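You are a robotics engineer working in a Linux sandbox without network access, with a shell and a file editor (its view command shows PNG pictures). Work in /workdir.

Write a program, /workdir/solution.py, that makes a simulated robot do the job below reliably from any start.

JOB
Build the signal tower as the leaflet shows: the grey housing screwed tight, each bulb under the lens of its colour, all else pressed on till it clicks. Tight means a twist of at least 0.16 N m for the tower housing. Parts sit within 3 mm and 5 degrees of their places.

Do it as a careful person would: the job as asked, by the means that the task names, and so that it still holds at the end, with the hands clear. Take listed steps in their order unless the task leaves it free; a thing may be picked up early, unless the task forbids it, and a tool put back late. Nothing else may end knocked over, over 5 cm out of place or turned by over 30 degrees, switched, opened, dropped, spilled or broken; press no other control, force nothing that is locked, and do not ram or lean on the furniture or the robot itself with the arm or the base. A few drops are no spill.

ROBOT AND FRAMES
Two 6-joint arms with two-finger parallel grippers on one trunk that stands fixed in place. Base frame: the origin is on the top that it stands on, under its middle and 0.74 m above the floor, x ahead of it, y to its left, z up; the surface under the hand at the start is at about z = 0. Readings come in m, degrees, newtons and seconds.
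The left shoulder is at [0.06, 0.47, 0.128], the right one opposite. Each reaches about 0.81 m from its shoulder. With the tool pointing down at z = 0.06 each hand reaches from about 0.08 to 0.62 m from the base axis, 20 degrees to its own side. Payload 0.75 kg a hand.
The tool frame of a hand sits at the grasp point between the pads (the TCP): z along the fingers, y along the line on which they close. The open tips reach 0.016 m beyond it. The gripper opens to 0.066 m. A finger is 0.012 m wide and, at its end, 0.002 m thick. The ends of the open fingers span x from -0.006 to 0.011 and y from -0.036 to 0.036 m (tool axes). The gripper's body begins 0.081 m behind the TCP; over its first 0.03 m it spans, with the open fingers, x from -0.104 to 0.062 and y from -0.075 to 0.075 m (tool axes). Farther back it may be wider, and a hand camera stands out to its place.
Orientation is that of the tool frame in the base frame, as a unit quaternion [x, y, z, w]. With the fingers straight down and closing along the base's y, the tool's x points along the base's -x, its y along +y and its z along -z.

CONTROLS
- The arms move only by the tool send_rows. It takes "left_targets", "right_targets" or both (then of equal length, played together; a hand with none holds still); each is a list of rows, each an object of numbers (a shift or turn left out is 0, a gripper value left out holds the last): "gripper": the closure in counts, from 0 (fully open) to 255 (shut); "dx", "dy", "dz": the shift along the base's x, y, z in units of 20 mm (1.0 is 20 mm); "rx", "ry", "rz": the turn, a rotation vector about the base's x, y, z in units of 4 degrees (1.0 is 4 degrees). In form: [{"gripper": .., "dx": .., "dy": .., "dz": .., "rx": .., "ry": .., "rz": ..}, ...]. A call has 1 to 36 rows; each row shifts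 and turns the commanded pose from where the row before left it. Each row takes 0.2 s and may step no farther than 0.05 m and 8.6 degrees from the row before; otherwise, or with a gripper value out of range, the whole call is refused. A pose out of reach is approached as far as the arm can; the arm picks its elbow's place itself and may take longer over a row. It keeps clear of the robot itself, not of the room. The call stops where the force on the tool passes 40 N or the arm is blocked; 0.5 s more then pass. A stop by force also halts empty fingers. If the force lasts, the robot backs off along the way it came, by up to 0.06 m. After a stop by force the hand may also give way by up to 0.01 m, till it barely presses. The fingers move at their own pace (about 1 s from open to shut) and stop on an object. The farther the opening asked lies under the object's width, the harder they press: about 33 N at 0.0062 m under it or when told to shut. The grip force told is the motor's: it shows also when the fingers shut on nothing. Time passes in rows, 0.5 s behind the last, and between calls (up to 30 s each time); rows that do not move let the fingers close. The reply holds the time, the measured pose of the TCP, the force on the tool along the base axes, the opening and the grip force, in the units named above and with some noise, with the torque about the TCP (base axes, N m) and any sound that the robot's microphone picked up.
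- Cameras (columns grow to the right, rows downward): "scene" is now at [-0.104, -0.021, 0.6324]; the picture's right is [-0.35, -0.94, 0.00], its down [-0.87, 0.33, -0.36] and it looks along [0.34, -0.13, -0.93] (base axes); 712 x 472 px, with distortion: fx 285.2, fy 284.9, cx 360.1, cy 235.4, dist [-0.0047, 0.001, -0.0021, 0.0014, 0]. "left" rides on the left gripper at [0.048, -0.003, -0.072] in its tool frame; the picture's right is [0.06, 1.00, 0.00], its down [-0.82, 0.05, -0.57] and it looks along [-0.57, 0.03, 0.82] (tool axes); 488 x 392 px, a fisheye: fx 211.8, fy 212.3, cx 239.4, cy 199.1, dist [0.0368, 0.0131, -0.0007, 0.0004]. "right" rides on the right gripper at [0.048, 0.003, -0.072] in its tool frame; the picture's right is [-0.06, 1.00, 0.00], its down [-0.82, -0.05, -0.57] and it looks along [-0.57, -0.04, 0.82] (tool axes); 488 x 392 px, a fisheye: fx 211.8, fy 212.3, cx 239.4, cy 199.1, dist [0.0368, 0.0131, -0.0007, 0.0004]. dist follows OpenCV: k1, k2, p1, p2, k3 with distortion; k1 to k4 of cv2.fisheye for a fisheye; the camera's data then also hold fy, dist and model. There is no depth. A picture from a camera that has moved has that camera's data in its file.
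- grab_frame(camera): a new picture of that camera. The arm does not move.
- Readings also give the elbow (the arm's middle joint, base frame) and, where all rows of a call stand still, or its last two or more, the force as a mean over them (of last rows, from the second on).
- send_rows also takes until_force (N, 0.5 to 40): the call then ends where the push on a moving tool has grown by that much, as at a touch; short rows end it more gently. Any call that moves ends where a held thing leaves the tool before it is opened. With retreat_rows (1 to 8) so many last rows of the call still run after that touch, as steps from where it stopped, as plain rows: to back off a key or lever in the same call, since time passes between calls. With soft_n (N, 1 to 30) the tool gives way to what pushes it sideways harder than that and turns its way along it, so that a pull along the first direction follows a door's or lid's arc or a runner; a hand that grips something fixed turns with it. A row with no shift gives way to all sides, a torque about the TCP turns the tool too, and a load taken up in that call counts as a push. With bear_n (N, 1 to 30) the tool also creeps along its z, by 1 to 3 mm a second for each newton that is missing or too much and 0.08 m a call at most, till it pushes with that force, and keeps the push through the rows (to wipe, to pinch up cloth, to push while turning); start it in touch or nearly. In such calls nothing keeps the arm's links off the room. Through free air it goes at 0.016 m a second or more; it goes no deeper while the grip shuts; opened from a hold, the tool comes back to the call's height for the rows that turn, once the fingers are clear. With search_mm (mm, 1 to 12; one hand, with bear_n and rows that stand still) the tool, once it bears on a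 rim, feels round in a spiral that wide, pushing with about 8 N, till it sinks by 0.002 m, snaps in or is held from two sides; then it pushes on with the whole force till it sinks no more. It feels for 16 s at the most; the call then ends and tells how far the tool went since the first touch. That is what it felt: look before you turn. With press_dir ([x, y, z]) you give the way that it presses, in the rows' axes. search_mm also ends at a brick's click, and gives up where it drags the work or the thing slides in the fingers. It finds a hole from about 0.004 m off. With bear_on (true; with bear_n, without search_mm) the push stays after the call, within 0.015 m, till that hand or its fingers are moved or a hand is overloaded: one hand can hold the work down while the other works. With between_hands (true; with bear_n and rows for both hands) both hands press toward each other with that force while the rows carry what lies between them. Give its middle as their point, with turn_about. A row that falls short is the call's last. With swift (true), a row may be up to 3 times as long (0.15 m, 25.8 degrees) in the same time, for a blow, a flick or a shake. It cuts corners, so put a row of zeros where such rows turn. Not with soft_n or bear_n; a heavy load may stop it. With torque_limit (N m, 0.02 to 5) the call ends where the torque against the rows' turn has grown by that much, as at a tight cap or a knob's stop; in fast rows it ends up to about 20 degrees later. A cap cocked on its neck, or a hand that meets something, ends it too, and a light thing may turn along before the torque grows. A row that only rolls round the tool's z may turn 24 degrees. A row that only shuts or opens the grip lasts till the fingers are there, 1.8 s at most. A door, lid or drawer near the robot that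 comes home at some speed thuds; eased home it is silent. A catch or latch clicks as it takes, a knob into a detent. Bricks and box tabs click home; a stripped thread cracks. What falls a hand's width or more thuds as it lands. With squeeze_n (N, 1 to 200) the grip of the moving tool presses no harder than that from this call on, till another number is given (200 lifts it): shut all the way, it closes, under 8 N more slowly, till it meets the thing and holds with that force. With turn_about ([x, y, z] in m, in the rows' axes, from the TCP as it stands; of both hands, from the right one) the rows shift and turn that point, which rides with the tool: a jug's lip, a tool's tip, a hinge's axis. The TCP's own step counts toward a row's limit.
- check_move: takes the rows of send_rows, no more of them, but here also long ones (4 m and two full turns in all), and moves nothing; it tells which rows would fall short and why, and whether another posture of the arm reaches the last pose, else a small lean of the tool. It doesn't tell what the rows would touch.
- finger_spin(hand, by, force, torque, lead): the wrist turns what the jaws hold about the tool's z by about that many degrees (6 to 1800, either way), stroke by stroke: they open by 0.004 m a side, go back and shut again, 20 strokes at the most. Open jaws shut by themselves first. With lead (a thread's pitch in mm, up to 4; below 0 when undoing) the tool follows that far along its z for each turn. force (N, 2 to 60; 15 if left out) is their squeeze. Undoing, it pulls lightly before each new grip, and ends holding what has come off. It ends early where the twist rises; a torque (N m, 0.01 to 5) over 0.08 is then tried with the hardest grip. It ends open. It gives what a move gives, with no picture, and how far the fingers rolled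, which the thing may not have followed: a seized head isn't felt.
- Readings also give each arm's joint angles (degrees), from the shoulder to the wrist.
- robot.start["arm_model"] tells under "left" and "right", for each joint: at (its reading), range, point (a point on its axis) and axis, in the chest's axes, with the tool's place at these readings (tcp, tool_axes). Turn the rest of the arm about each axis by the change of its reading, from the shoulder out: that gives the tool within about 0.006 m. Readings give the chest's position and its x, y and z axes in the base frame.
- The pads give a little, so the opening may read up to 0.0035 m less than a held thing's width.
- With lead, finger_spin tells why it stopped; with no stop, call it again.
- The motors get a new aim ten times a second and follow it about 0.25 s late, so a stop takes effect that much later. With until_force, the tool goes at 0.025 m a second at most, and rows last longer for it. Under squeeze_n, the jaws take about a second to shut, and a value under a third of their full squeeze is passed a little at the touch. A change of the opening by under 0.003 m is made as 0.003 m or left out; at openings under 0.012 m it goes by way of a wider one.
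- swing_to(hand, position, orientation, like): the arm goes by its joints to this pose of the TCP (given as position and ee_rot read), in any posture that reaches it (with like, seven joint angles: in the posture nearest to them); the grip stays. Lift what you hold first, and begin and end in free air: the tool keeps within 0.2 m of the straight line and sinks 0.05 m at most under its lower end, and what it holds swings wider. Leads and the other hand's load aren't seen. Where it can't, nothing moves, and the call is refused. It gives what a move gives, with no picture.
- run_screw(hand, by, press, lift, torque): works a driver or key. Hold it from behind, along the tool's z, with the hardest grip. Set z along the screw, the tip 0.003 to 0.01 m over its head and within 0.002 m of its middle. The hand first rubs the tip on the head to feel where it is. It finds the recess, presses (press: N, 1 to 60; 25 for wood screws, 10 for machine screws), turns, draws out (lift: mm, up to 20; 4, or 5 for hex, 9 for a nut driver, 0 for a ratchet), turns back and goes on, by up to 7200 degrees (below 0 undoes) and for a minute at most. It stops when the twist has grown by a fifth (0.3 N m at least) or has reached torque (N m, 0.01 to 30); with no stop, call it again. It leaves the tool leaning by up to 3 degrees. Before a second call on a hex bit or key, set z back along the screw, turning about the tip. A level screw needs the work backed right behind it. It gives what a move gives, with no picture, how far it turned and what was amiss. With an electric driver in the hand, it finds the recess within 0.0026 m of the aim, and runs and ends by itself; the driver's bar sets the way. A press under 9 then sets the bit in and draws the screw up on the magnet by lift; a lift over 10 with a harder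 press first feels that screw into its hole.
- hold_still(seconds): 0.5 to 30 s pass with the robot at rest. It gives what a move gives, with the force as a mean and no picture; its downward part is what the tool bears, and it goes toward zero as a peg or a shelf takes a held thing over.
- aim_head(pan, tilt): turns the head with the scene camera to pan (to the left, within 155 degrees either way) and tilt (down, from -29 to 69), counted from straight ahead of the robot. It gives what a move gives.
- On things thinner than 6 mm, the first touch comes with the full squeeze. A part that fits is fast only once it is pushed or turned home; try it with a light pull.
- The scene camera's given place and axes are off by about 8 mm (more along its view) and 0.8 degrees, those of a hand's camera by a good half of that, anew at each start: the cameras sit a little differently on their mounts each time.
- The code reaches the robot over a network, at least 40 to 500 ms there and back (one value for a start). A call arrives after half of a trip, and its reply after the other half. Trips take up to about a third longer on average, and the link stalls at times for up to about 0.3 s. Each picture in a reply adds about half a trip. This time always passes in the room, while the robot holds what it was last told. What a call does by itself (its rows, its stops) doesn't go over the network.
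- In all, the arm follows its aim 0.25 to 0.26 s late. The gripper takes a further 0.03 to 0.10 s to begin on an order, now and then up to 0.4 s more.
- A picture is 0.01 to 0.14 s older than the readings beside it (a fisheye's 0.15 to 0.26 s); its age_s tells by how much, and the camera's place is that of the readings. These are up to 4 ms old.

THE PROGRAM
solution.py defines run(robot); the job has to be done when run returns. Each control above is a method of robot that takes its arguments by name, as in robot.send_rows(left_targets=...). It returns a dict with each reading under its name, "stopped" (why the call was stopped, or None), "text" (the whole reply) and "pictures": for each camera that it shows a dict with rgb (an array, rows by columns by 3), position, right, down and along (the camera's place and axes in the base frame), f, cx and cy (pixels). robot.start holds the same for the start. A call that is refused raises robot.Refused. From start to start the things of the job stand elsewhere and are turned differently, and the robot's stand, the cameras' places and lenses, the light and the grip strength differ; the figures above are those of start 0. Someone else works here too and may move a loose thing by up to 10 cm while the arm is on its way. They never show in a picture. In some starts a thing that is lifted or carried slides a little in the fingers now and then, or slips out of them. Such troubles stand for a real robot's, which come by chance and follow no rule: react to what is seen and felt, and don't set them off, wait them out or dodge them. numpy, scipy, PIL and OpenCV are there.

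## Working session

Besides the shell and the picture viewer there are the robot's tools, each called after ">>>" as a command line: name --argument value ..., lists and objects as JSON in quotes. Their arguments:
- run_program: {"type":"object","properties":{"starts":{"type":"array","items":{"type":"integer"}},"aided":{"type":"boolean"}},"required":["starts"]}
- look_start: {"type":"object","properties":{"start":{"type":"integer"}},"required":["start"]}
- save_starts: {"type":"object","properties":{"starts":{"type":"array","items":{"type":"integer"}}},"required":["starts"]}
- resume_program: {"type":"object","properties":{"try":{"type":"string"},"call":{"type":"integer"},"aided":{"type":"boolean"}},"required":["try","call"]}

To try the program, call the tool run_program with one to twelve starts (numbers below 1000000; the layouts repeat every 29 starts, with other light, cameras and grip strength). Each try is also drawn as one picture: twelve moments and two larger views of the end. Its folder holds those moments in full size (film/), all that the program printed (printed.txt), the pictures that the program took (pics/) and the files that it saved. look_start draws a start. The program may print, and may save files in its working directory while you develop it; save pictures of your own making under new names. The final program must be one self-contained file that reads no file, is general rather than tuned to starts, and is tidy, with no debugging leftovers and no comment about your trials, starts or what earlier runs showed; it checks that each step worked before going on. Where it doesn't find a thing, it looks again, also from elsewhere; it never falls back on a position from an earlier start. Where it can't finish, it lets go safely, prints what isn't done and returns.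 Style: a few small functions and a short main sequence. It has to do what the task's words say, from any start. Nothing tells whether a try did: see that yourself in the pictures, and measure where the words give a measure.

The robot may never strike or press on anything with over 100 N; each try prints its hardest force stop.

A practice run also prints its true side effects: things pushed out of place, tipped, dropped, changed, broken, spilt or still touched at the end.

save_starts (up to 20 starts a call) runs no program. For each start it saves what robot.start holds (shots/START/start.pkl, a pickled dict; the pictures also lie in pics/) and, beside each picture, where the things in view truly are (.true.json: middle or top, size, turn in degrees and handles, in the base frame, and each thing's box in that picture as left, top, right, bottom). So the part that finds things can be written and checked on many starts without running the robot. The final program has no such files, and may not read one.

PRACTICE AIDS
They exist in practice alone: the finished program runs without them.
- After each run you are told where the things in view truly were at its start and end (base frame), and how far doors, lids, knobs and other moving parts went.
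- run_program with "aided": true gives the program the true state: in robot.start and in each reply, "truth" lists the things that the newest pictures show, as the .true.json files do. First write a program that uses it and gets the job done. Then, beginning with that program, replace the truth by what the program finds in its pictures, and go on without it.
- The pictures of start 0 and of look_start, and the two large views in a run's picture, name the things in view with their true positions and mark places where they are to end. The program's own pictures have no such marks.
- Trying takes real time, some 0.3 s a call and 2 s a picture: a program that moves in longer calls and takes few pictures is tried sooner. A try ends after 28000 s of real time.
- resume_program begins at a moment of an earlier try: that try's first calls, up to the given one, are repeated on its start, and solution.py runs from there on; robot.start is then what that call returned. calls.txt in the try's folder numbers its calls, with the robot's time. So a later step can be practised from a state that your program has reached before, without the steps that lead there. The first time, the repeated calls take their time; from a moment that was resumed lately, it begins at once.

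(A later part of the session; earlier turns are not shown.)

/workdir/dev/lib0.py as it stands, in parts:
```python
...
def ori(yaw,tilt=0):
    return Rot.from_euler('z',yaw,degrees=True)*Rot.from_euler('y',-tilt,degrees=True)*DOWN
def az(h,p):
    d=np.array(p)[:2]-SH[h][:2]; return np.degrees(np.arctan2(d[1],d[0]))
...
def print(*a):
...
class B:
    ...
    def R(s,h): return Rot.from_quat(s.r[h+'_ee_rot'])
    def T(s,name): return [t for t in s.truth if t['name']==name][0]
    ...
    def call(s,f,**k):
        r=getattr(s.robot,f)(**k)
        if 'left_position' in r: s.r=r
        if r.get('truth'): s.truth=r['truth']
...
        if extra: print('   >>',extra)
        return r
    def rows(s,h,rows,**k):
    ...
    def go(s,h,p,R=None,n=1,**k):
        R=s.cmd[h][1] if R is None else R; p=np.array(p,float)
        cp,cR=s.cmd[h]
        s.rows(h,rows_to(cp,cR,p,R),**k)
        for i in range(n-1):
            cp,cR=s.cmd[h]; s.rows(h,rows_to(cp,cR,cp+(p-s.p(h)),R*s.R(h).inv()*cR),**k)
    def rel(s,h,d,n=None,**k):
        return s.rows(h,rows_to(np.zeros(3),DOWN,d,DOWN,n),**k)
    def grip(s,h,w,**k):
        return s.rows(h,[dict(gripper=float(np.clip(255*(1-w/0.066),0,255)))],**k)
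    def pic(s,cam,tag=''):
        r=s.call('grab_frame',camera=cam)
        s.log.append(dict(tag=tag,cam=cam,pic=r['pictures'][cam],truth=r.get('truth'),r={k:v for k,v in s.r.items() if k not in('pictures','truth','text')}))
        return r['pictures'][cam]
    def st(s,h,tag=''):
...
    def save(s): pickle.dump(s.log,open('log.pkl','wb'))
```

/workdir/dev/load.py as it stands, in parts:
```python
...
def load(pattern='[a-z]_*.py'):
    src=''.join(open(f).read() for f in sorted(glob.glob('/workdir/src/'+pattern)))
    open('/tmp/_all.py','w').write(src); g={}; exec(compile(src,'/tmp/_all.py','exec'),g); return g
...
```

```bash
cd /workdir; cat dev/lib0.py dev/kin0.py dev/load.py dev/mont.py
```

```text
import numpy as np, time, os, sys, pickle, cv2
from scipy.spatial.transform import Rotation as Rot
DOWN=Rot.from_quat([0,1,0,0])
SH={'left':np.array([0.06,0.47,0.128]),'right':np.array([0.06,-0.47,0.128])}
def ori(yaw,tilt=0):
    return Rot.from_euler('z',yaw,degrees=True)*Rot.from_euler('y',-tilt,degrees=True)*DOWN
def az(h,p):
    d=np.array(p)[:2]-SH[h][:2]; return np.degrees(np.arctan2(d[1],d[0]))
def rows_to(p0,R0,p1,R1,n=None,step=0.03,ang=7):
    d=np.array(p1)-p0; rv=(R1*R0.inv()).as_rotvec(degrees=True)
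    n=n or max(1,int(np.ceil(max(np.linalg.norm(d)/step,np.linalg.norm(rv)/ang))))
    return [dict(dx=d[0]/n/0.02,dy=d[1]/n/0.02,dz=d[2]/n/0.02,rx=rv[0]/n/4,ry=rv[1]/n/4,rz=rv[2]/n/4) for _ in range(n)]
_out=open('out.txt','w')
def print(*a):
    _out.write(' '.join(str(x) for x in a)+'\n'); _out.flush()
class B:
    def __init__(s,robot):
        s.robot=robot; s.r=robot.start; s.log=[]; s.truth=robot.start.get('truth'); s.cmd={h:(s.p(h),s.R(h)) for h in SH}
    def p(s,h): return np.array(s.r[h+'_position'])
    def R(s,h): return Rot.from_quat(s.r[h+'_ee_rot'])
    def T(s,name): return [t for t in s.truth if t['name']==name][0]
    def c(s,name): return np.array(s.T(name)['centre'])
    def call(s,f,**k):
        r=getattr(s.robot,f)(**k)
        if 'left_position' in r: s.r=r
        if r.get('truth'): s.truth=r['truth']
        extra=[l for l in r['text'].split('\n') if not l.startswith(('left_','right_','time_s','chest','head pan','taken','truth','left joints','right joints','stops so far'))]
        if extra: print('   >>',extra)
        return r
    def rows(s,h,rows,**k):
        r=None
        cp,cR=s.cmd[h]
        for w in rows:
            cp=cp+0.02*np.array([w.get(a,0) for a in('dx','dy','dz')]); cR=Rot.from_rotvec([4*w.get(a,0) for a in('rx','ry','rz')],degrees=True)*cR
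        s.cmd[h]=(cp,cR)
        for i in range(0,len(rows),36): r=s.call('send_rows',**{h+'_targets':rows[i:i+36]},**k)
        if 'commanded pose is now the measured' in r['text']: s.cmd[h]=(s.p(h),s.R(h))
        return r
    def go(s,h,p,R=None,n=1,**k):
        R=s.cmd[h][1] if R is None else R; p=np.array(p,float)
        cp,cR=s.cmd[h]
        s.rows(h,rows_to(cp,cR,p,R),**k)
        for i in range(n-1):
            cp,cR=s.cmd[h]; s.rows(h,rows_to(cp,cR,cp+(p-s.p(h)),R*s.R(h).inv()*cR),**k)
    def rel(s,h,d,n=None,**k):
        return s.rows(h,rows_to(np.zeros(3),DOWN,d,DOWN,n),**k)
    def grip(s,h,w,**k):
        return s.rows(h,[dict(gripper=float(np.clip(255*(1-w/0.066),0,255)))],**k)
    def pic(s,cam,tag=''):
        r=s.call('grab_frame',camera=cam)
        s.log.append(dict(tag=tag,cam=cam,pic=r['pictures'][cam],truth=r.get('truth'),r={k:v for k,v in s.r.items() if k not in('pictures','truth','text')}))
        return r['pictures'][cam]
    def st(s,h,tag=''):
        print(tag,h,'t',s.r['time_s'],'p',np.round(s.p(h)*1000,1),'cmd-p',np.round((s.cmd[h][0]-s.p(h))*1000,1),'F',s.r[h+'_wrist_force'],'T',s.r[h+'_torque'],'w',s.r[h+'_gripper_width'],s.r[h+'_gripper_force'])
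    def save(s): pickle.dump(s.log,open('log.pkl','wb'))
AXES=np.array([[0,0,1.],[0,1,0],[0,1,0],[1,0,0],[0,1,0],[1,0,0]])
LINKS=np.array([[0,0,0],[.06,0,.3],[.2,0,0],[.1,0,0],[.105,0,0],[.095,0,0]])
TOOL=np.array([[0,0,1.],[0,1,0],[-1,0,0]])
def rotv(v): return Rot.from_rotvec(v).as_matrix()
def fk(h,q):
    R=np.eye(3);p=SH[h].copy();A=[];P=[]
    for a,l,t in zip(AXES,LINKS,q-np.array([0,0,np.pi/2,0,0,0])):
        A.append(R@a);P.append(p);R=R@rotv(a*t);p=p+R@l
    return p,R@TOOL,np.array(A),np.array(P)
def ik(h,p,R,near):
    w=p-.2*R[:,2]-SH[h]; a=np.arctan2(w[1],w[0]); r=np.hypot(w[0],w[1]); d=np.linalg.norm(w); L1=np.hypot(.06,.3); L2=.3; o=np.arctan2(.06,.3)
    e=np.arccos(np.clip((d*d-L1*L1-L2*L2)/(2*L1*L2),-1,1)); s=np.arctan2(r,w[2])-np.arctan2(L2*np.sin(e),L1+L2*np.cos(e))-o; e=e+o
    M=(rotv([0,0,a])@rotv([0,s+e-np.pi/2,0])).T@R@TOOL.T
    b=np.arccos(np.clip(M[0,0],-1,1)); q4=np.arctan2(M[1,0],-M[2,0]); q6=np.arctan2(M[0,1],M[0,2])
    wrap=lambda x:(x+np.pi)%(2*np.pi)-np.pi
    c=[np.array([a,s,e,q4,b,q6]),np.array([a,s,e,wrap(q4+np.pi),-b,wrap(q6+np.pi)])]
    return min(c,key=lambda q:abs(q-near).sum())
def qread(b,h):
    j=np.radians(b.r[h+'_joint angles']); sg=-1 if h=='left' else 1
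    return ik(h,b.p(h),b.R(h).as_matrix(),np.array([sg*j[0],j[1],j[3],sg*j[4],j[5],sg*j[6]]))
import glob,sys,pickle,json
def load(pattern='[a-z]_*.py'):
    src=''.join(open(f).read() for f in sorted(glob.glob('/workdir/src/'+pattern)))
    open('/tmp/_all.py','w').write(src); g={}; exec(compile(src,'/tmp/_all.py','exec'),g); return g
def draw(view,edges_list,size=None,sc=2,box=None):
    import cv2,numpy as np
    im=(255*np.clip(view.image[:,:,::-1]*.62,0,1)**.8).astype('uint8')
    im[view.hidden>0]=im[view.hidden>0]//2+np.array([60,0,0],'uint8')
    if size:
        uv=np.vstack([e.pixels for e in edges_list]); c=(uv.max(0)+uv.min(0))/2; sc=size/((uv.max(0)-uv.min(0)).max()*1.25)
        M=np.array([[sc,0,size/2-c[0]*sc],[0,sc,size/2-c[1]*sc]]); out=(size,size)
    else:
        box=box or (0,0,im.shape[1],im.shape[0]); M=np.array([[sc,0,-box[0]*sc],[0,sc,-box[1]*sc]],float); out=(int((box[2]-box[0])*sc),int((box[3]-box[1])*sc))
    im=cv2.warpAffine(im,M,out,flags=cv2.INTER_CUBIC)
    for e in edges_list:
        for u in e.pixels@M[:,:2].T+M[:,2]: cv2.circle(im,(int(round(u[0])),int(round(u[1]))),1,(255,0,255),-1)
    return im
import pickle,cv2,numpy as np,sys
def mont(ims,cols,path='v/a.png',scale=1):
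    h=max(i.shape[0] for i in ims); w=max(i.shape[1] for i in ims)
    ims=[cv2.copyMakeBorder(i,0,h-i.shape[0],0,w-i.shape[1],cv2.BORDER_CONSTANT) for i in ims]
    while len(ims)%cols: ims.append(ims[0]*0)
    m=np.vstack([np.hstack(ims[i:i+cols]) for i in range(0,len(ims),cols)])
    cv2.imwrite(path,cv2.resize(m,None,fx=scale,fy=scale,interpolation=cv2.INTER_CUBIC if scale>1 else cv2.INTER_AREA))
if __name__=='__main__':
    L=pickle.load(open(sys.argv[1]+'/log.pkl','rb'))
    idx=eval(sys.argv[2]); cols=int(sys.argv[3]); sc=float(sys.argv[4]); crop=eval(sys.argv[5]) if len(sys.argv)>5 else None
    ims=[]
    for i in idx:
        if i>=len(L): break
        im=L[i]['pic']['rgb'][:,:,::-1].copy()
        if crop: im=im[crop[1]:crop[3],crop[0]:crop[2]].copy()
        im=cv2.resize(im,None,fx=sc,fy=sc,interpolation=cv2.INTER_CUBIC if sc>1 else cv2.INTER_AREA)
        cv2.putText(im,f"{i} {L[i]['tag']}",(3,14),0,0.45,(0,255,255),1); ims.append(im)
    mont(ims,cols)
```

```bash
cd /workdir; cat dev/e3.py; cat dev/e2.py | head -80; cat shots/1/*scene*.true.json 2>/dev/null | head -60; ls shots/1 shots/1/pics; python3 -c "
import pickle
s=pickle.load(open('shots/1/start.pkl','rb'))
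print(s.keys()); print(s['text']); print({k:(v if k!='rgb' else v.shape) for k,v in s['pictures']['left'].items()})"
```

```text
def run(robot):
    b=B(robot); D=[]
    b.go('left',[0.2,0.47,0.25],ori(0))
    h='right'
    def lag():
        q=qread(b,h); return np.degrees(ik(h,b.cmd[h][0],b.cmd[h][1].as_matrix(),q)-q)
    for p,t,yaw in (([0.25,-0.3,0.12],0,0),([0.25,-0.02,0.12],0,0),([0.25,0.0,0.22],20,0),([0.2,-0.05,0.14],-50,120)):
        R=ori(az(h,p)+yaw,t)
        b.call('swing_to',hand=h,position=p,orientation=list(R.as_quat())); b.cmd[h]=(np.array(p),R)
        q0=ik(h,np.array(p),R.as_matrix(),qread(b,h)); print('pose',p,np.round(np.degrees(q0)),'lag',np.round(lag(),2))
        for amp,n in ((3,2),(0,2),(-3,2),(0,2),(.5,1),(1,1),(.5,1),(0,1),(-.5,1),(-1,1),(-1.5,1),(-1.5,1),(-1.5,5)):
            pp,RR,_,_=fk(h,q0+np.radians(amp)*np.array([1,1,-1,1,1,1]))
            b.rows(h,rows_to(*b.cmd[h],pp,Rot.from_matrix(RR),n)); print(amp,np.round(lag(),2),b.r[h+'_wrist_force'],b.r[h+'_torque'])
    p=np.array([0.17,-0.22,0.06]);R=ori(az(h,p))
    b.go(h,[0.17,-0.22,0.15],R); b.go(h,p,R); b.grip(h,0); b.st(h,'hover')
    b.rel(h,[0,0,-0.06],n=12,until_force=6); b.st(h,'touch')
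    b.rows(h,[{}]*2); b.st(h,'still')
    b.rows(h,[{}]*10,bear_n=15); b.st(h,'bear15')
    b.rows(h,[{}]*2); b.st(h,'still')
    b.rows(h,[{}]*10,bear_n=30); b.st(h,'bear30')
    b.rows(h,[{}]*2); b.st(h,'still')
    b.rel(h,[0,0,0.04]); b.st(h,'up')
    b.rel(h,[0,0,-0.03]); b.st(h,'down')
    for i in range(14): b.rel(h,[0,0,-0.004]); b.st(h,'push')
    b.rel(h,[0,0,0.06]); b.st(h,'up')
    for g in (0,50,100,150,200,230,255):
        b.rows(h,[dict(gripper=g)]); b.st(h,g); b.pic(h,'g%d'%g)
    b.save()
def show(b,h,name,z):
    o='left' if h=='right' else 'right'; sg=1 if h=='left' else -1
    c=b.c(name); R=ori(az(h,c))
    b.go(h,[c[0],c[1],0.12],R); b.go(h,[c[0],c[1],0.075],R,n=2); b.pic(h,name+' above')
    b.go(h,[c[0],c[1],z+0.003],R,n=2); b.pic(h,name+' around'); b.st(h,name)
    b.grip(h,0); b.st(h,'gripped'); b.pic(h,name+' gripped'); print(b.T(name))
    b.go(h,[c[0],c[1],0.12],R); b.st(h,'lifted'); b.pic(h,name+' lifted'); print(b.T(name))
    b.go(h,[0.25,sg*0.02,0.2],ori(-90*sg,0)); b.st(h,'shown'); print(b.T(name))
    b.go(o,[0.25,-sg*0.03,0.15],ori(90*sg,90)); b.pic(o,name+' under')
    b.go(o,[0.25,-sg*0.04,0.19],ori(90*sg,55)); b.pic(o,name+' side')
    b.go(o,[0.25,-sg*0.16,0.17],ori(90*sg,55))
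    b.go(h,[c[0],c[1],0.12],R); b.go(h,[c[0],c[1],z+0.003],R); b.grip(h,0.066); b.go(h,[c[0],c[1],0.15],R)
def run(robot):
    b=B(robot)
    b.go('left',[0.25,0.16,0.2],ori(-90,55))
    b.go('right',[0.25,-0.3,0.25],ori(40))
    b.call('aim_head',pan=0,tilt=65)
    show(b,'right','tower housing',0.03)
    show(b,'right','green lens',0.03)
    show(b,'right','tower cover',0.017)
    b.go('left',[0.25,0.3,0.25],ori(-40))
    b.go('right',[0.25,-0.16,0.2],ori(90,55))
    show(b,'left','tower buzzer',0.02)
    b.go('right',[0.25,-0.3,0.25],ori(40))
    b.go('left',[0.27,0.07,0.12],ori(-90,35)); b.go('left',[0.27,0.06,0.05],ori(-90,35)); b.pic('left','base side')
    b.go('left',[0.27,0.0,0.08],ori(-90,0)); b.pic('left','base top')
    c=b.c('yellow bulb')
    b.go('left',c+[0,0,0.08],ori(-90,0));b.go('left',c+[0,0,0.025],ori(-90,0)); b.pic('left','bulb')
    b.save()
shots/1:
pics
start.pkl

shots/1/pics:
000_left.json
000_left.png
000_left.true.json
000_right.json
000_right.png
000_right.true.json
000_scene.json
000_scene.png
000_scene.true.json
dict_keys(['stopped', 'text', 'time_s', 'left_position', 'left_ee_rot', 'left_wrist_force', 'left_torque', 'left_gripper_width', 'left_gripper_force', 'left_joint angles', 'left_elbow', 'right_position', 'right_ee_rot', 'right_wrist_force', 'right_torque', 'right_gripper_width', 'right_gripper_force', 'right_joint angles', 'right_elbow', 'chest position', 'chest axes', 'head pan, tilt', 'pictures', 'arm_model'])
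time_s: 0.0
left_position: [0.29, 0.0126, 0.2184]
left_ee_rot: [0.001, 1.0, 0.007, -0.003]
left_wrist_force: [-0.5, -0.2, -0.2]
left_torque: [-0.03, -0.01, 0.01]
left_gripper_width: 0.066
left_gripper_force: 0.2
left_joint angles: [63.3, 36.8, 0.0, 36.7, 0.0, 107.4, 63.2]
left_elbow: [0.1621, 0.2669, 0.3329]
right_position: [0.3458, -0.4232, 0.2495]
right_ee_rot: [-0.001, 1.0, 0.0, -0.003]
right_wrist_force: [0.6, 0.0, 0.1]
right_torque: [-0.01, 0.0, 0.04]
right_gripper_width: 0.066
right_gripper_force: 0.1
right_joint angles: [9.3, -12.9, 0.0, 100.0, 0.1, 93.3, 9.1]
right_elbow: [0.051, -0.4709, 0.4342]
chest position: [0.0, -0.0001, 0.1281]
chest axes: [[1.0, 0.0, 0.0], [0.0, 1.0, 0.0], [0.0, 0.0, 1.0]]
head pan, tilt: [-2.5, 60.2]
{'position': array([0.2417, 0.01  , 0.2893]), 'right': array([-0.0577,  0.9982,  0.0138]), 'down': array([0.8194, 0.0394, 0.5719]), 'along': array([ 0.5704,  0.0444, -0.8202]), 'f': 211.8, 'cx': 239.4, 'cy': 199.1, 'fy': 212.3, 'dist': array([ 0.0368,  0.0131, -0.0007,  0.0004]), 'model': 'fisheye', 'age_s': 0.205, 'rgb': (392, 488, 3)}
```

View /workdir/start0/pics/000_scene.png

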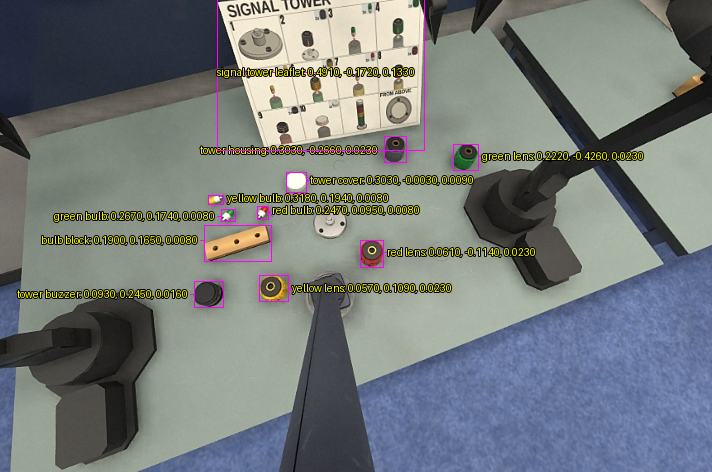

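```bash
cd /workdir; python3 - <<'E'
import json
for t in json.load(open('shots/1/pics/000_scene.true.json')): print(t)
E
cat > dev/e4.py <<'E'
def tr(b,name):
    t=b.T(name); return name,t['centre'],{k:v for k,v in t.items() if k not in('name','centre','size','box')}
def servo(b,h,name,xy,n=3):
    for i in range(n):
        d=np.array(xy)-b.c(name)[:2]
        if np.hypot(*d)<0.0008: break
        b.rel(h,[d[0],d[1],0],n=1); b.pic(h,'servo'); print('servo',tr(b,name))
def run(robot):
    b=B(robot)
    b.go('left',[0.25,0.4,0.25],ori(0))
    b.call('aim_head',pan=0,tilt=65); b.pic('scene')
    h='right'; name='tower housing'; base=[0.266,0.0]
    c=b.c(name); R=ori(az(h,c))
    b.go(h,[c[0],c[1],0.12],R); b.go(h,[c[0],c[1],0.033],R,n=2); b.grip(h,0); b.st(h,'gripped'); b.pic(h,'gripped'); print(tr(b,name))
    b.go(h,[c[0],c[1],0.13],R); R=ori(az(h,base))
    b.go(h,base+[0.13],R); b.go(h,base+[0.085],R); b.pic(h,'over'); print(tr(b,name))
    servo(b,h,name,base)
    for i in range(12):
        b.rel(h,[0,0,-0.003],n=1); b.st(h,'down'); b.pic('scene'); print(tr(b,name))
        if b.r[h+'_wrist_force'][2]>10: break
    b.save()
E
cat dev/lib0.py dev/kin0.py dev/e4.py > solution.py
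```

```text
time_s
things
```

>>> run_program --starts '[1]' --aided true

```text
start 1: the program ran to its end; ended at 33 s after 34 calls; force stops 0; side effects: tower housing is still touched; picture: runs/008_start1/film.png
truly, at the start (base frame, m): tower housing middle [0.307, -0.358, 0.023], turned 57.0 degrees; green bulb middle [0.379, 0.028, 0.008], turned -168.0 degrees; green lens middle [0.347, -0.272, 0.023], turned -76.0 degrees; yellow bulb middle [0.403, 0.08, 0.008], turned 3.0 degrees; yellow lens middle [0.156, 0.113, 0.023], turned 47.0 degrees; red bulb middle [0.367, -0.038, 0.008], turned -122.0 degrees; red lens middle [0.402, -0.134, 0.023], turned 13.0 degrees; tower buzzer middle [0.189, 0.35, 0.016], turned 162.0 degrees; tower cover middle [0.295, -0.125, 0.009], turned -71.0 degrees; bulb block middle [0.29, 0.215, 0.008], turned -90.0 degrees; signal tower leaflet middle [0.605, 0.022, 0.133], turned -80.0 degrees
truly, at the end (base frame, m): tower housing middle [0.267, 0.0, 0.052], turned 98.0 degrees; green bulb middle [0.379, 0.028, 0.008], turned -168.0 degrees; green lens middle [0.347, -0.272, 0.023], turned -76.0 degrees; yellow bulb middle [0.403, 0.08, 0.008], turned 3.0 degrees; yellow lens middle [0.156, 0.113, 0.023], turned 47.0 degrees; red bulb middle [0.367, -0.038, 0.008], turned -122.0 degrees; red lens middle [0.402, -0.134, 0.023], turned 13.0 degrees; tower buzzer middle [0.189, 0.35, 0.016], turned 162.0 degrees; tower cover middle [0.295, -0.125, 0.009], turned -71.0 degrees; bulb block middle [0.29, 0.215, 0.008], turned -90.0 degrees; signal tower leaflet middle [0.605, 0.022, 0.133], turned -80.0 degrees
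```

```bash
cd /workdir; cat runs/008_start1/out.txt
```

```text
gripped right t 11.4 p [ 305.2 -359.9   28.9] cmd-p [ 3.1  1.9 -2.8] F [-3.5, 0.7, 5.0] T [-0.17, 0.04, 0.01] w 0.0488 32.7
('tower housing', [0.308, -0.36, 0.023], {'yaw': 57.0, 'tilt': 0, 'foot_top_z': [0.0, 0.045]})
('tower housing', [0.265, 0.004, 0.074], {'yaw': 97.0, 'tilt': 1, 'foot_top_z': [0.051, 0.097]})
servo ('tower housing', [0.265, 0.0, 0.07], {'yaw': 97.0, 'tilt': 1, 'foot_top_z': [0.046, 0.093]})
servo ('tower housing', [0.266, 0.0, 0.069], {'yaw': 97.0, 'tilt': 1, 'foot_top_z': [0.046, 0.092]})
down right t 22.0 p [265.4  -4.9  78.9] cmd-p [2.6 0.9 3.1] F [1.3, 4.1, 1.3] T [-0.25, 0.14, -0.06] w 0.0488 32.2
('tower housing', [0.266, 0.0, 0.068], {'yaw': 97.0, 'tilt': 1, 'foot_top_z': [0.045, 0.091]})
down right t 23.4 p [265.4  -5.7  75.9] cmd-p [2.6 1.7 3.1] F [1.2, 4.8, 1.6] T [-0.23, 0.17, 0.0] w 0.0488 32.8
('tower housing', [0.266, 0.0, 0.066], {'yaw': 97.0, 'tilt': 1, 'foot_top_z': [0.043, 0.089]})
down right t 24.8 p [265.6  -5.   75.6] cmd-p [2.4 1.  0.4] F [1.6, 2.6, 3.0] T [-0.19, 0.18, 0.0] w 0.0488 32.9
('tower housing', [0.267, 0.0, 0.065], {'yaw': 97.0, 'tilt': 1, 'foot_top_z': [0.042, 0.088]})
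down right t 26.1 p [265.7  -4.7  73.1] cmd-p [ 2.3  0.7 -0.1] F [0.2, 2.7, 2.8] T [-0.22, 0.15, -0.02] w 0.0488 33.1
('tower housing', [0.267, 0.0, 0.063], {'yaw': 98.0, 'tilt': 1, 'foot_top_z': [0.04, 0.086]})
down right t 27.5 p [265.9  -4.4  71.3] cmd-p [ 2.1  0.4 -1.3] F [1.3, 2.0, 3.2] T [-0.23, 0.19, -0.03] w 0.0488 32.6
('tower housing', [0.267, 0.001, 0.061], {'yaw': 98.0, 'tilt': 1, 'foot_top_z': [0.038, 0.084]})
down right t 28.9 p [266.   -4.8  67.8] cmd-p [ 2.   0.8 -0.8] F [0.5, 1.6, 3.5] T [-0.23, 0.16, 0.0] w 0.0488 32.6
('tower housing', [0.267, 0.001, 0.058], {'yaw': 98.0, 'tilt': 1, 'foot_top_z': [0.035, 0.081]})
down right t 30.2 p [265.8  -5.   64.6] cmd-p [ 2.2  1.  -0.6] F [0.1, 1.0, 3.5] T [-0.21, 0.16, -0.03] w 0.0488 33.1
('tower housing', [0.267, 0.0, 0.054], {'yaw': 98.0, 'tilt': 1, 'foot_top_z': [0.031, 0.077]})
down right t 31.6 p [265.9  -4.9  62.5] cmd-p [ 2.1  0.9 -1.5] F [0.9, 1.8, 7.6] T [-0.31, 0.07, -0.04] w 0.0488 32.6
('tower housing', [0.267, 0.0, 0.052], {'yaw': 98.0, 'tilt': 1, 'foot_top_z': [0.029, 0.075]})
down right t 33.0 p [265.9  -4.9  62.4] cmd-p [ 2.1  0.9 -4.4] F [0.6, 2.1, 13.2] T [-0.4, 0.08, 0.0] w 0.0488 33.2
('tower housing', [0.267, 0.0, 0.052], {'yaw': 98.0, 'tilt': 1, 'foot_top_z': [0.029, 0.075]})
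```

```bash
cd /workdir; tail -5 runs/008_start1/calls.txt | cut -c1-200
cat > dev/e5.py <<'E'
def tr(b,name):
    t=b.T(name); return name,t['centre'],{k:v for k,v in t.items() if k not in('name','centre','size','box')}
def roll(b,h,deg,n=None,dz=0,**k):
    n=n or int(np.ceil(abs(deg)/8)); z=b.R(h).as_matrix()[:,2]*deg/n/4
    return b.rows(h,[dict(rx=z[0],ry=z[1],rz=z[2],dz=dz/n/0.02)]*n,**k)
def run(robot):
    b=B(robot); h='right'; name='tower housing'
    b.pic('scene'); print(b.r['right_joint angles'])
    for s in range(9):
        for i in range(4):
            roll(b,h,30,dz=-0.0002,torque_limit=0.25); b.st(h,'roll')
            if b.r['stopped']: break
        stop=b.r['stopped']
        b.pic('scene'); print(tr(b,name),b.r['right_joint angles'],stop)
        if stop: break
        b.grip(h,0.066); b.st(h,'open'); roll(b,h,-120); b.grip(h,0); b.st(h,'regrip'); b.pic('scene'); print(tr(b,name))
    b.save()
E
cat dev/lib0.py dev/kin0.py dev/e5.py > solution.py
```

```text
30 30.5 s grab_frame
31 31.6 s send_rows
32 31.9 s grab_frame
33 33.0 s send_rows
34 33.2 s grab_frame
```

>>> resume_program --try "008_start1" --call 33 --aided true

```text
start 1: the program ran to its end; ended at 135 s after 66 calls; force stops 0; side effects: tower housing is still touched; picture: runs/009_start1/film.png
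truly, at the start (base frame, m): tower housing middle [0.307, -0.358, 0.023], turned 57.0 degrees; green bulb middle [0.379, 0.028, 0.008], turned -168.0 degrees; green lens middle [0.347, -0.272, 0.023], turned -76.0 degrees; yellow bulb middle [0.403, 0.08, 0.008], turned 3.0 degrees; yellow lens middle [0.156, 0.113, 0.023], turned 47.0 degrees; red bulb middle [0.367, -0.038, 0.008], turned -122.0 degrees; red lens middle [0.402, -0.134, 0.023], turned 13.0 degrees; tower buzzer middle [0.189, 0.35, 0.016], turned 162.0 degrees; tower cover middle [0.295, -0.125, 0.009], turned -71.0 degrees; bulb block middle [0.29, 0.215, 0.008], turned -90.0 degrees; signal tower leaflet middle [0.605, 0.022, 0.133], turned -80.0 degrees
truly, at the end (base frame, m): tower housing middle [0.27, 0.0, 0.046], turned -48.0 degrees; green bulb middle [0.379, 0.028, 0.008], turned -168.0 degrees; green lens middle [0.347, -0.272, 0.023], turned -76.0 degrees; yellow bulb middle [0.403, 0.08, 0.008], turned 3.0 degrees; yellow lens middle [0.156, 0.113, 0.023], turned 47.0 degrees; red bulb middle [0.367, -0.038, 0.008], turned -122.0 degrees; red lens middle [0.402, -0.134, 0.023], turned 13.0 degrees; tower buzzer middle [0.189, 0.35, 0.016], turned 162.0 degrees; tower cover middle [0.295, -0.125, 0.009], turned -71.0 degrees; bulb block middle [0.29, 0.215, 0.008], turned -90.0 degrees; signal tower leaflet middle [0.605, 0.022, 0.133], turned -80.0 degrees
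```

```bash
cd /workdir; cat runs/009_start1/out.txt | cut -c1-330
```

```text
[66.1, 34.3, 0.0, 71.1, 0.0, 74.2, -0.3]
roll right t 34.9 p [269.1  -5.3  60.8] cmd-p [-3.3  0.4  1.5] F [2.9, 8.1, 13.9] T [-0.62, 0.0, 0.11] w 0.0488 33.2
roll right t 36.5 p [269.3  -5.5  60.1] cmd-p [-3.5  0.6  2. ] F [2.0, 3.7, 5.7] T [-0.86, -0.04, 0.17] w 0.0484 31.3
roll right t 38.1 p [268.8  -5.3  58.9] cmd-p [-3.   0.4  3. ] F [3.2, 4.5, 5.3] T [-1.12, 0.37, 0.08] w 0.0483 31.4
roll right t 39.6 p [268.6  -5.1  57.8] cmd-p [-2.8  0.2  3.9] F [1.1, -0.8, 2.5] T [-0.93, 0.82, 0.09] w 0.0486 32.0
('tower housing', [0.27, 0.0, 0.049], {'yaw': -20.0, 'tilt': 0, 'foot_top_z': [0.027, 0.072]}) [66.1, 34.6, 0.0, 71.6, -0.8, 73.1, 118.9] None
open right t 41.2 p [268.2  -5.   57.4] cmd-p [-2.4  0.1  4.3] F [-0.4, -2.1, 2.6] T [-0.09, 0.01, 0.05] w 0.0655 0.0
regrip right t 46.9 p [267.4  -7.9  54.3] cmd-p [-1.6  3.   7.4] F [-2.0, -8.6, 2.8] T [0.11, -0.22, 0.01] w 0.0493 33.2
('tower housing', [0.27, 0.0, 0.049], {'yaw': -20.0, 'tilt': 0, 'foot_top_z': [0.027, 0.072]})
roll right t 49.1 p [266.5  -6.7  54.5] cmd-p [-0.7  1.8  7. ] F [-2.2, -5.7, 2.8] T [0.0, 0.0, 0.08] w 0.0493 32.7
roll right t 50.7 p [265.5  -5.3  54. ] cmd-p [0.3 0.4 7.3] F [-2.7, -6.8, -0.1] T [-0.07, -0.05, 0.09] w 0.049 31.6
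roll right t 52.2 p [265.7  -3.8  54.4] cmd-p [ 0.1 -1.1  6.7] F [1.5, 3.4, -0.4] T [-0.64, 0.1, 0.19] w 0.0488 30.6
roll right t 53.8 p [266.7  -2.2  53.7] cmd-p [-0.9 -2.7  7.2] F [3.6, 8.0, -0.1] T [-0.78, 0.63, 0.15] w 0.0489 31.1
('tower housing', [0.27, 0.0, 0.049], {'yaw': -138.0, 'tilt': 0, 'foot_top_z': [0.026, 0.071]}) [66.6, 35.6, 0.0, 70.7, -1.3, 73.6, 119.4] None
open right t 55.4 p [265.2  -6.4  52.3] cmd-p [0.6 1.5 8.6] F [1.6, 3.7, 2.7] T [-0.21, 0.13, -0.06] w 0.0658 0.1
regrip right t 61.0 p [267.3  -7.9  53. ] cmd-p [-1.5  3.   7.9] F [-0.4, -0.8, 4.8] T [-0.11, -0.23, 0.02] w 0.0496 33.3
('tower housing', [0.27, 0.0, 0.049], {'yaw': -138.0, 'tilt': 0, 'foot_top_z': [0.026, 0.071]})
roll right t 63.0 p [266.1  -6.7  52.8] cmd-p [-0.3  1.8  7.9] F [-3.4, -8.8, 0.4] T [0.38, 0.42, 0.04] w 0.0496 33.5
roll right t 64.6 p [265.   -5.1  52.7] cmd-p [0.8 0.2 7.8] F [-0.5, 1.0, -0.2] T [-0.43, 0.17, 0.08] w 0.0495 32.3
roll right t 66.1 p [265.4  -3.1  53.3] cmd-p [ 0.4 -1.8  7. ] F [-2.3, -1.8, 1.0] T [-0.23, 0.05, 0.15] w 0.049 30.7
roll right t 67.7 p [266.3  -1.5  53.2] cmd-p [-0.5 -3.4  6.9] F [3.8, 6.8, 0.0] T [-0.46, 0.45, 0.15] w 0.0489 30.1
('tower housing', [0.27, 0.0, 0.048], {'yaw': 102.0, 'tilt': 0, 'foot_top_z': [0.026, 0.071]}) [66.8, 37.1, 0.0, 68.1, -1.5, 76.6, 119.5] None
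open right t 69.3 p [265.3  -4.7  52.4] cmd-p [ 0.5 -0.2  7.7] F [-4.3, -8.4, -0.3] T [0.25, -0.07, 0.04] w 0.0658 0.0
regrip right t 74.7 p [267.8  -6.6  51.3] cmd-p [-2.   1.7  8.8] F [0.4, -1.5, 5.2] T [-0.14, -0.26, 0.03] w 0.0496 32.5
('tower housing', [0.27, 0.0, 0.048], {'yaw': 102.0, 'tilt': 0, 'foot_top_z': [0.026, 0.071]})
roll right t 77.1 p [267.   -5.5  51. ] cmd-p [-1.2  0.6  8.9] F [0.6, -1.9, 3.4] T [0.35, 0.8, 0.04] w 0.0496 32.4
roll right t 78.7 p [266.4  -4.3  50.8] cmd-p [-0.6 -0.6  8.9] F [1.5, 4.4, 2.1] T [-0.2, 0.26, 0.05] w 0.0496 32.9
roll right t 80.2 p [266.6  -3.2  50.3] cmd-p [-0.8 -1.7  9.2] F [1.3, 5.3, 1.0] T [-0.37, 0.24, 0.1] w 0.049 30.9
roll right t 81.8 p [267.4  -1.7  48.6] cmd-p [-1.6 -3.2 10.7] F [0.0, 0.3, -0.4] T [0.11, 0.18, 0.15] w 0.0488 30.2
('tower housing', [0.27, 0.0, 0.048], {'yaw': -19.0, 'tilt': 0, 'foot_top_z': [0.025, 0.07]}) [66.6, 38.8, 0.0, 66.0, -1.3, 78.7, 119.2] None
open right t 83.4 p [266.2  -4.6  47.1] cmd-p [-0.4 -0.3 12.2] F [1.5, 1.0, 0.2] T [0.2, -0.15, 0.08] w 0.0658 0.0
regrip right t 89.0 p [267.1  -7.7  49.6] cmd-p [-1.3  2.8  9.7] F [-1.5, -4.2, 4.1] T [0.13, -0.19, -0.05] w 0.0496 33.1
('tower housing', [0.27, 0.0, 0.048], {'yaw': -19.0, 'tilt': 0, 'foot_top_z': [0.025, 0.07]})
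roll right t 91.8 p [265.8  -6.4  49.1] cmd-p [ 0.   1.5 10. ] F [-4.2, -14.4, -0.3] T [1.35, 0.99, 0.02] w 0.0498 32.8
roll right t 93.3 p [265.3  -4.4  48.3] cmd-p [ 0.5 -0.5 10.6] F [0.5, 3.2, 0.4] T [0.26, 0.4, 0.07] w 0.0501 33.6
roll right t 94.9 p [265.3  -2.6  48.1] cmd-p [ 0.5 -2.3 10.6] F [1.3, 4.4, 0.6] T [-0.22, 0.22, 0.14] w 0.0492 31.6
roll right t 96.5 p [266.1  -0.   46.5] cmd-p [-0.3 -4.9 12. ] F [4.3, 12.0, -0.2] T [-0.42, 0.42, 0.16] w 0.0484 28.8
('tower housing', [0.27, 0.0, 0.047], {'yaw': -144.0, 'tilt': 0, 'foot_top_z': [0.024, 0.07]}) [66.9, 40.6, 0.0, 63.2, -1.4, 81.6, 119.0] None
open right t 98.0 p [265.6  -4.   46.9] cmd-p [ 0.2 -0.9 11.6] F [-0.6, 0.5, 1.7] T [0.14, -0.06, 0.05] w 0.066 0.1
regrip right t 103.5 p [267.5  -7.4  48.6] cmd-p [-1.7  2.5  9.9] F [0.3, -1.4, 3.9] T [-0.05, -0.1, -0.04] w 0.049 33.2
('tower housing', [0.27, 0.0, 0.047], {'yaw': -145.0, 'tilt': 0, 'foot_top_z': [0.024, 0.069]})
roll right t 106.3 p [266.3  -6.2  47.9] cmd-p [-0.5  1.3 10.4] F [-4.2, -14.7, 0.5] T [1.39, 1.16, 0.06] w 0.0498 33.1
roll right t 107.8 p [265.8  -4.4  47.1] cmd-p [ 0.  -0.5 11. ] F [-4.3, -13.4, 0.3] T [1.69, 0.26, -0.01] w 0.0503 33.2
roll right t 109.4 p [266.4  -2.8  46.4] cmd-p [-0.6 -2.1 11.5] F [-1.9, -5.0, 0.0] T [0.44, 0.0, 0.06] w 0.0493 32.6
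roll right t 111.0 p [267.8  -1.5  45. ] cmd-p [-2.  -3.4 12.7] F [5.7, 10.5, -0.4] T [-0.52, 0.5, 0.18] w 0.0488 31.6
('tower housing', [0.27, 0.0, 0.046], {'yaw': 87.0, 'tilt': 0, 'foot_top_z': [0.024, 0.069]}) [66.6, 41.9, 0.0, 61.2, -1.3, 83.9, 119.0] None
open right t 112.5 p [266.2  -5.2  45.2] cmd-p [-0.4  0.3 12.5] F [-1.2, -1.1, 0.2] T [0.25, -0.1, 0.02] w 0.0655 0.0
regrip right t 118.0 p [267.5  -7.6  46.8] cmd-p [-1.7  2.7 10.9] F [-0.4, -0.8, 5.3] T [-0.06, -0.23, 0.04] w 0.0488 32.6
('tower housing', [0.27, 0.0, 0.046], {'yaw': 87.0, 'tilt': 0, 'foot_top_z': [0.024, 0.069]})
roll right t 120.8 p [266.3  -6.2  45.6] cmd-p [-0.5  1.3 11.9] F [-1.1, -5.8, -0.1] T [1.0, 1.33, 0.03] w 0.0498 32.9
roll right t 122.3 p [266.4  -4.6  44.4] cmd-p [-0.6 -0.3 12.9] F [-4.8, -13.9, -1.3] T [1.84, 0.4, -0.02] w 0.0507 33.3
roll right t 123.9 p [267.6  -3.2  43.9] cmd-p [-1.8 -1.7 13.2] F [-0.7, -2.0, 0.0] T [-0.01, 0.06, 0.09] w 0.0503 32.8
roll right t 125.5 p [268.6  -2.4  43.3] cmd-p [-2.8 -2.5 13.6] F [5.6, 10.8, 0.7] T [-0.45, 0.49, 0.13] w 0.0488 32.2
('tower housing', [0.27, 0.0, 0.046], {'yaw': -41.0, 'tilt': 0, 'foot_top_z': [0.023, 0.068]}) [66.6, 43.8, 0.0, 58.4, -1.5, 87.0, 119.1] None
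open right t 127.0 p [266.8  -5.2  43. ] cmd-p [-1.   0.3 13.9] F [-1.6, -4.0, 0.0] T [0.24, -0.15, 0.0] w 0.0655 0.0
regrip right t 132.7 p [267.2  -7.2  44.8] cmd-p [-1.4  2.3 12.1] F [-5.3, -10.5, 1.5] T [0.15, -0.4, 0.07] w 0.0488 32.6
('tower housing', [0.27, 0.0, 0.046], {'yaw': -41.0, 'tilt': 0, 'foot_top_z': [0.023, 0.068]})
   >> ['stopped in row 3 (right hand): the torque grew by the amount asked; the commanded pose is now the measured one']
roll right t 134.4 p [267.   -6.8  44.3] cmd-p [0. 0. 0.] F [2.3, 4.8, 2.6] T [0.03, -0.18, -0.1] w 0.049 33.5
('tower housing', [0.27, 0.0, 0.046], {'yaw': -48.0, 'tilt': 0, 'foot_top_z': [0.023, 0.068]}) [66.1, 44.6, 0.0, 56.9, -0.4, 90.0, 7.0] stopped in row 3 (right hand): the torque grew by the amount asked; the commanded pose is now the measured one
```

```bash
cd /workdir; cat > dev/e6.py <<'E'
def tr(b,name):
    t=b.T(name); return name,t['centre'],{k:v for k,v in t.items() if k not in('name','centre','size','box')}
def roll(b,h,deg,n=None,dz=0,**k):
    n=n or int(np.ceil(abs(deg)/8)); z=b.R(h).as_matrix()[:,2]*deg/n/4
    return b.rows(h,[dict(rx=z[0],ry=z[1],rz=z[2],dz=dz/n/0.02)]*n,**k)
def run(robot):
    b=B(robot); h='right'; name='tower housing'
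    for i in range(3):
        r=b.call('finger_spin',hand=h,by=1800,force=15,torque=0.3,lead=1.75); b.st(h,'spin'); b.pic('scene'); print(tr(b,name),b.r['right_joint angles'],r['stopped'])
    b.grip(h,0)
    for i in range(14):
        roll(b,h,2,n=1); b.st(h,'roll'); print(b.r['right_joint angles'][-1],tr(b,name))
    b.pic('scene'); print(tr(b,name))
    b.save()
E
cat dev/lib0.py dev/kin0.py dev/e6.py > solution.py
```

```text
(no output)
```

>>> resume_program --try "008_start1" --call 33 --aided true

```text
start 1: the program ran to its end; ended at 171 s after 22 calls; force stops 0; side effects: tower housing is still touched; picture: runs/010_start1/film.png
truly, at the start (base frame, m): tower housing middle [0.307, -0.358, 0.023], turned 57.0 degrees; green bulb middle [0.379, 0.028, 0.008], turned -168.0 degrees; green lens middle [0.347, -0.272, 0.023], turned -76.0 degrees; yellow bulb middle [0.403, 0.08, 0.008], turned 3.0 degrees; yellow lens middle [0.156, 0.113, 0.023], turned 47.0 degrees; red bulb middle [0.367, -0.038, 0.008], turned -122.0 degrees; red lens middle [0.402, -0.134, 0.023], turned 13.0 degrees; tower buzzer middle [0.189, 0.35, 0.016], turned 162.0 degrees; tower cover middle [0.295, -0.125, 0.009], turned -71.0 degrees; bulb block middle [0.29, 0.215, 0.008], turned -90.0 degrees; signal tower leaflet middle [0.605, 0.022, 0.133], turned -80.0 degrees
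truly, at the end (base frame, m): tower housing middle [0.27, 0.0, 0.048], turned -6.0 degrees; green bulb middle [0.379, 0.028, 0.008], turned -168.0 degrees; green lens middle [0.347, -0.272, 0.023], turned -76.0 degrees; yellow bulb middle [0.403, 0.08, 0.008], turned 3.0 degrees; yellow lens middle [0.156, 0.113, 0.023], turned 47.0 degrees; red bulb middle [0.367, -0.038, 0.008], turned -122.0 degrees; red lens middle [0.402, -0.134, 0.023], turned 13.0 degrees; tower buzzer middle [0.189, 0.35, 0.016], turned 162.0 degrees; tower cover middle [0.295, -0.125, 0.009], turned -71.0 degrees; bulb block middle [0.29, 0.215, 0.008], turned -90.0 degrees; signal tower leaflet middle [0.605, 0.022, 0.133], turned -80.0 degrees
```

```bash
cd /workdir; cat runs/010_start1/out.txt | cut -c1-400
```

```text
   >> ['fingers rolled: 272.0', 'strokes: 5']
spin right t 99.1 p [269.3  -6.4  51.5] cmd-p [-3.5  1.5 11. ] F [1.8, 4.5, -0.7] T [0.13, -0.01, -0.01] w 0.066 0.0
('tower housing', [0.27, 0.0, 0.049], {'yaw': -169.0, 'tilt': 0, 'foot_top_z': [0.026, 0.071]}) [65.5, 35.2, 0.0, 71.7, 0.6, 73.0, 139.0] None
   >> ['fingers rolled: 190.0', 'strokes: 2', 'stopped: the grip shut on nothing']
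spin right t 152.9 p [276.   -3.2  30.4] cmd-p [-10.2  -1.7  32.1] F [1.4, -1.2, 2.6] T [0.12, -0.18, -0.01] w 0.0541 12.6
('tower housing', [0.27, 0.0, 0.048], {'yaw': -5.0, 'tilt': 0, 'foot_top_z': [0.025, 0.07]}) [64.8, 37.9, 0.0, 71.2, 1.0, 71.0, 174.4] the grip shut on nothing
   >> ['fingers rolled: 0.0', 'strokes: 0', 'stopped: the jaws are shut, and hold nothing']
spin right t 155.6 p [276.   -3.3  30.3] cmd-p [-10.2  -1.6  32.2] F [1.7, 2.9, 0.0] T [-0.01, -0.21, -0.02] w 0.0539 17.3
('tower housing', [0.27, 0.0, 0.048], {'yaw': -4.0, 'tilt': 0, 'foot_top_z': [0.025, 0.07]}) [64.9, 37.8, 0.0, 71.4, 0.8, 70.8, 174.4] the jaws are shut, and hold nothing
roll right t 157.9 p [271.6  -2.1  30.6] cmd-p [-5.8 -2.8 31.9] F [1.3, 5.9, 1.6] T [-0.3, -0.16, 0.15] w 0.0447 33.3
174.4 ('tower housing', [0.27, 0.0, 0.048], {'yaw': -4.0, 'tilt': 0, 'foot_top_z': [0.025, 0.07]})
roll right t 158.9 p [271.6  -2.2  30.6] cmd-p [-5.8 -2.7 31.9] F [-2.4, 0.2, -0.9] T [-0.16, -0.72, 0.16] w 0.0447 32.6
174.3 ('tower housing', [0.27, 0.0, 0.048], {'yaw': -4.0, 'tilt': 0, 'foot_top_z': [0.025, 0.07]})
roll right t 159.9 p [271.6  -2.1  30.6] cmd-p [-5.8 -2.8 31.9] F [0.0, 6.2, 4.4] T [-0.59, -0.9, 0.24] w 0.0447 32.6
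174.3 ('tower housing', [0.27, 0.0, 0.048], {'yaw': -4.0, 'tilt': 0, 'foot_top_z': [0.025, 0.07]})
roll right t 161.0 p [271.6  -2.   30.9] cmd-p [-5.8 -2.9 31.6] F [-2.4, 0.7, 2.5] T [-0.16, -1.22, 0.14] w 0.0447 33.0
174.3 ('tower housing', [0.27, 0.0, 0.048], {'yaw': -4.0, 'tilt': 0, 'foot_top_z': [0.025, 0.07]})
roll right t 162.0 p [271.6  -2.   30.9] cmd-p [-5.8 -2.9 31.6] F [-3.9, 1.9, 0.0] T [-0.18, -1.01, 0.18] w 0.0447 33.5
174.3 ('tower housing', [0.27, 0.0, 0.048], {'yaw': -4.0, 'tilt': 0, 'foot_top_z': [0.025, 0.07]})
roll right t 163.0 p [271.6  -2.   31.4] cmd-p [-5.8 -2.9 31.1] F [-0.4, 12.0, 6.3] T [-0.58, -1.23, 0.2] w 0.0449 33.1
174.3 ('tower housing', [0.27, 0.0, 0.048], {'yaw': -4.0, 'tilt': 0, 'foot_top_z': [0.025, 0.07]})
roll right t 163.9 p [271.6  -2.   31.4] cmd-p [-5.8 -2.9 31.1] F [-4.6, 4.2, 2.8] T [-0.4, -1.38, 0.26] w 0.0449 33.1
174.3 ('tower housing', [0.27, 0.0, 0.048], {'yaw': -4.0, 'tilt': 0, 'foot_top_z': [0.025, 0.07]})
roll right t 164.9 p [271.6  -1.9  31.4] cmd-p [-5.8 -3.  31.1] F [-3.7, 8.2, 3.2] T [-0.51, -1.33, 0.24] w 0.0449 33.2
174.3 ('tower housing', [0.27, 0.0, 0.048], {'yaw': -4.0, 'tilt': 0, 'foot_top_z': [0.025, 0.07]})
roll right t 165.9 p [271.6  -1.8  31.7] cmd-p [-5.8 -3.1 30.8] F [-4.0, 6.9, 2.0] T [-0.31, -1.69, 0.27] w 0.0449 33.0
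174.3 ('tower housing', [0.27, 0.0, 0.048], {'yaw': -5.0, 'tilt': 0, 'foot_top_z': [0.025, 0.07]})
roll right t 166.8 p [271.7  -1.7  31.9] cmd-p [-5.9 -3.2 30.6] F [-3.2, 11.7, 3.7] T [-0.54, -1.81, 0.34] w 0.0449 33.0
174.3 ('tower housing', [0.27, 0.0, 0.048], {'yaw': -5.0, 'tilt': 0, 'foot_top_z': [0.025, 0.07]})
roll right t 167.8 p [271.7  -1.7  31.9] cmd-p [-5.9 -3.2 30.6] F [-3.4, 12.7, 7.4] T [-0.71, -1.73, 0.24] w 0.0449 33.0
174.3 ('tower housing', [0.27, 0.0, 0.048], {'yaw': -5.0, 'tilt': 0, 'foot_top_z': [0.025, 0.07]})
roll right t 168.8 p [272.   -1.3  32.1] cmd-p [-6.2 -3.6 30.4] F [-3.9, 12.1, 5.2] T [-0.71, -2.03, 0.31] w 0.045 32.7
174.3 ('tower housing', [0.27, 0.0, 0.048], {'yaw': -5.0, 'tilt': 0, 'foot_top_z': [0.025, 0.07]})
roll right t 169.8 p [272.1  -1.1  32.4] cmd-p [-6.3 -3.8 30.1] F [-3.3, 15.4, 6.6] T [-0.82, -2.14, 0.17] w 0.0451 33.1
174.3 ('tower housing', [0.27, 0.0, 0.048], {'yaw': -6.0, 'tilt': 0, 'foot_top_z': [0.025, 0.07]})
roll right t 170.7 p [272.1  -1.1  32.5] cmd-p [-6.3 -3.8 30. ] F [-3.8, 16.9, 7.7] T [-1.14, -2.06, 0.02] w 0.0451 32.8
174.3 ('tower housing', [0.27, 0.0, 0.048], {'yaw': -6.0, 'tilt': 0, 'foot_top_z': [0.025, 0.07]})
('tower housing', [0.27, 0.0, 0.048], {'yaw': -6.0, 'tilt': 0, 'foot_top_z': [0.025, 0.07]})
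```

```bash
cd /workdir; cat > dev/e7.py <<'E'
def tr(b,name):
    t=b.T(name); return name,t['centre'],{k:v for k,v in t.items() if k not in('name','centre','size','box')}
def roll(b,h,deg,n=None,dz=0,**k):
    n=n or int(np.ceil(abs(deg)/8)); z=b.R(h).as_matrix()[:,2]*deg/n/4
    return b.rows(h,[dict(rx=z[0],ry=z[1],rz=z[2],dz=dz/n/0.02)]*n,**k)
def run(robot):
    b=B(robot); h='right'; name='tower housing'
    for i in range(30):
        roll(b,h,3,n=1); print(i,b.r['right_joint angles'][-1],b.r['right_torque'],b.r['right_wrist_force'],tr(b,name)[1:], time.time()%1000)
    b.save()
E
cat dev/lib0.py dev/kin0.py dev/e7.py > solution.py
```

```text
(no output)
```

>>> resume_program --try "009_start1" --call 66 --aided true

```text
start 1: the program ran to its end; ended at 111 s after 30 calls; force stops 0; side effects: tower housing is still touched; picture: runs/011_start1/film.png
truly, at the start (base frame, m): tower housing middle [0.307, -0.358, 0.023], turned 57.0 degrees; green bulb middle [0.379, 0.028, 0.008], turned -168.0 degrees; green lens middle [0.347, -0.272, 0.023], turned -76.0 degrees; yellow bulb middle [0.403, 0.08, 0.008], turned 3.0 degrees; yellow lens middle [0.156, 0.113, 0.023], turned 47.0 degrees; red bulb middle [0.367, -0.038, 0.008], turned -122.0 degrees; red lens middle [0.402, -0.134, 0.023], turned 13.0 degrees; tower buzzer middle [0.189, 0.35, 0.016], turned 162.0 degrees; tower cover middle [0.295, -0.125, 0.009], turned -71.0 degrees; bulb block middle [0.29, 0.215, 0.008], turned -90.0 degrees; signal tower leaflet middle [0.605, 0.022, 0.133], turned -80.0 degrees
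truly, at the end (base frame, m): tower housing middle [0.27, 0.0, 0.047], turned -73.0 degrees; green bulb middle [0.379, 0.028, 0.008], turned -168.0 degrees; green lens middle [0.347, -0.272, 0.023], turned -76.0 degrees; yellow bulb middle [0.403, 0.08, 0.008], turned 3.0 degrees; yellow lens middle [0.156, 0.113, 0.023], turned 47.0 degrees; red bulb middle [0.367, -0.038, 0.008], turned -122.0 degrees; red lens middle [0.402, -0.134, 0.023], turned 13.0 degrees; tower buzzer middle [0.189, 0.35, 0.016], turned 162.0 degrees; tower cover middle [0.295, -0.125, 0.009], turned -71.0 degrees; bulb block middle [0.29, 0.215, 0.008], turned -90.0 degrees; signal tower leaflet middle [0.605, 0.022, 0.133], turned -80.0 degrees
```

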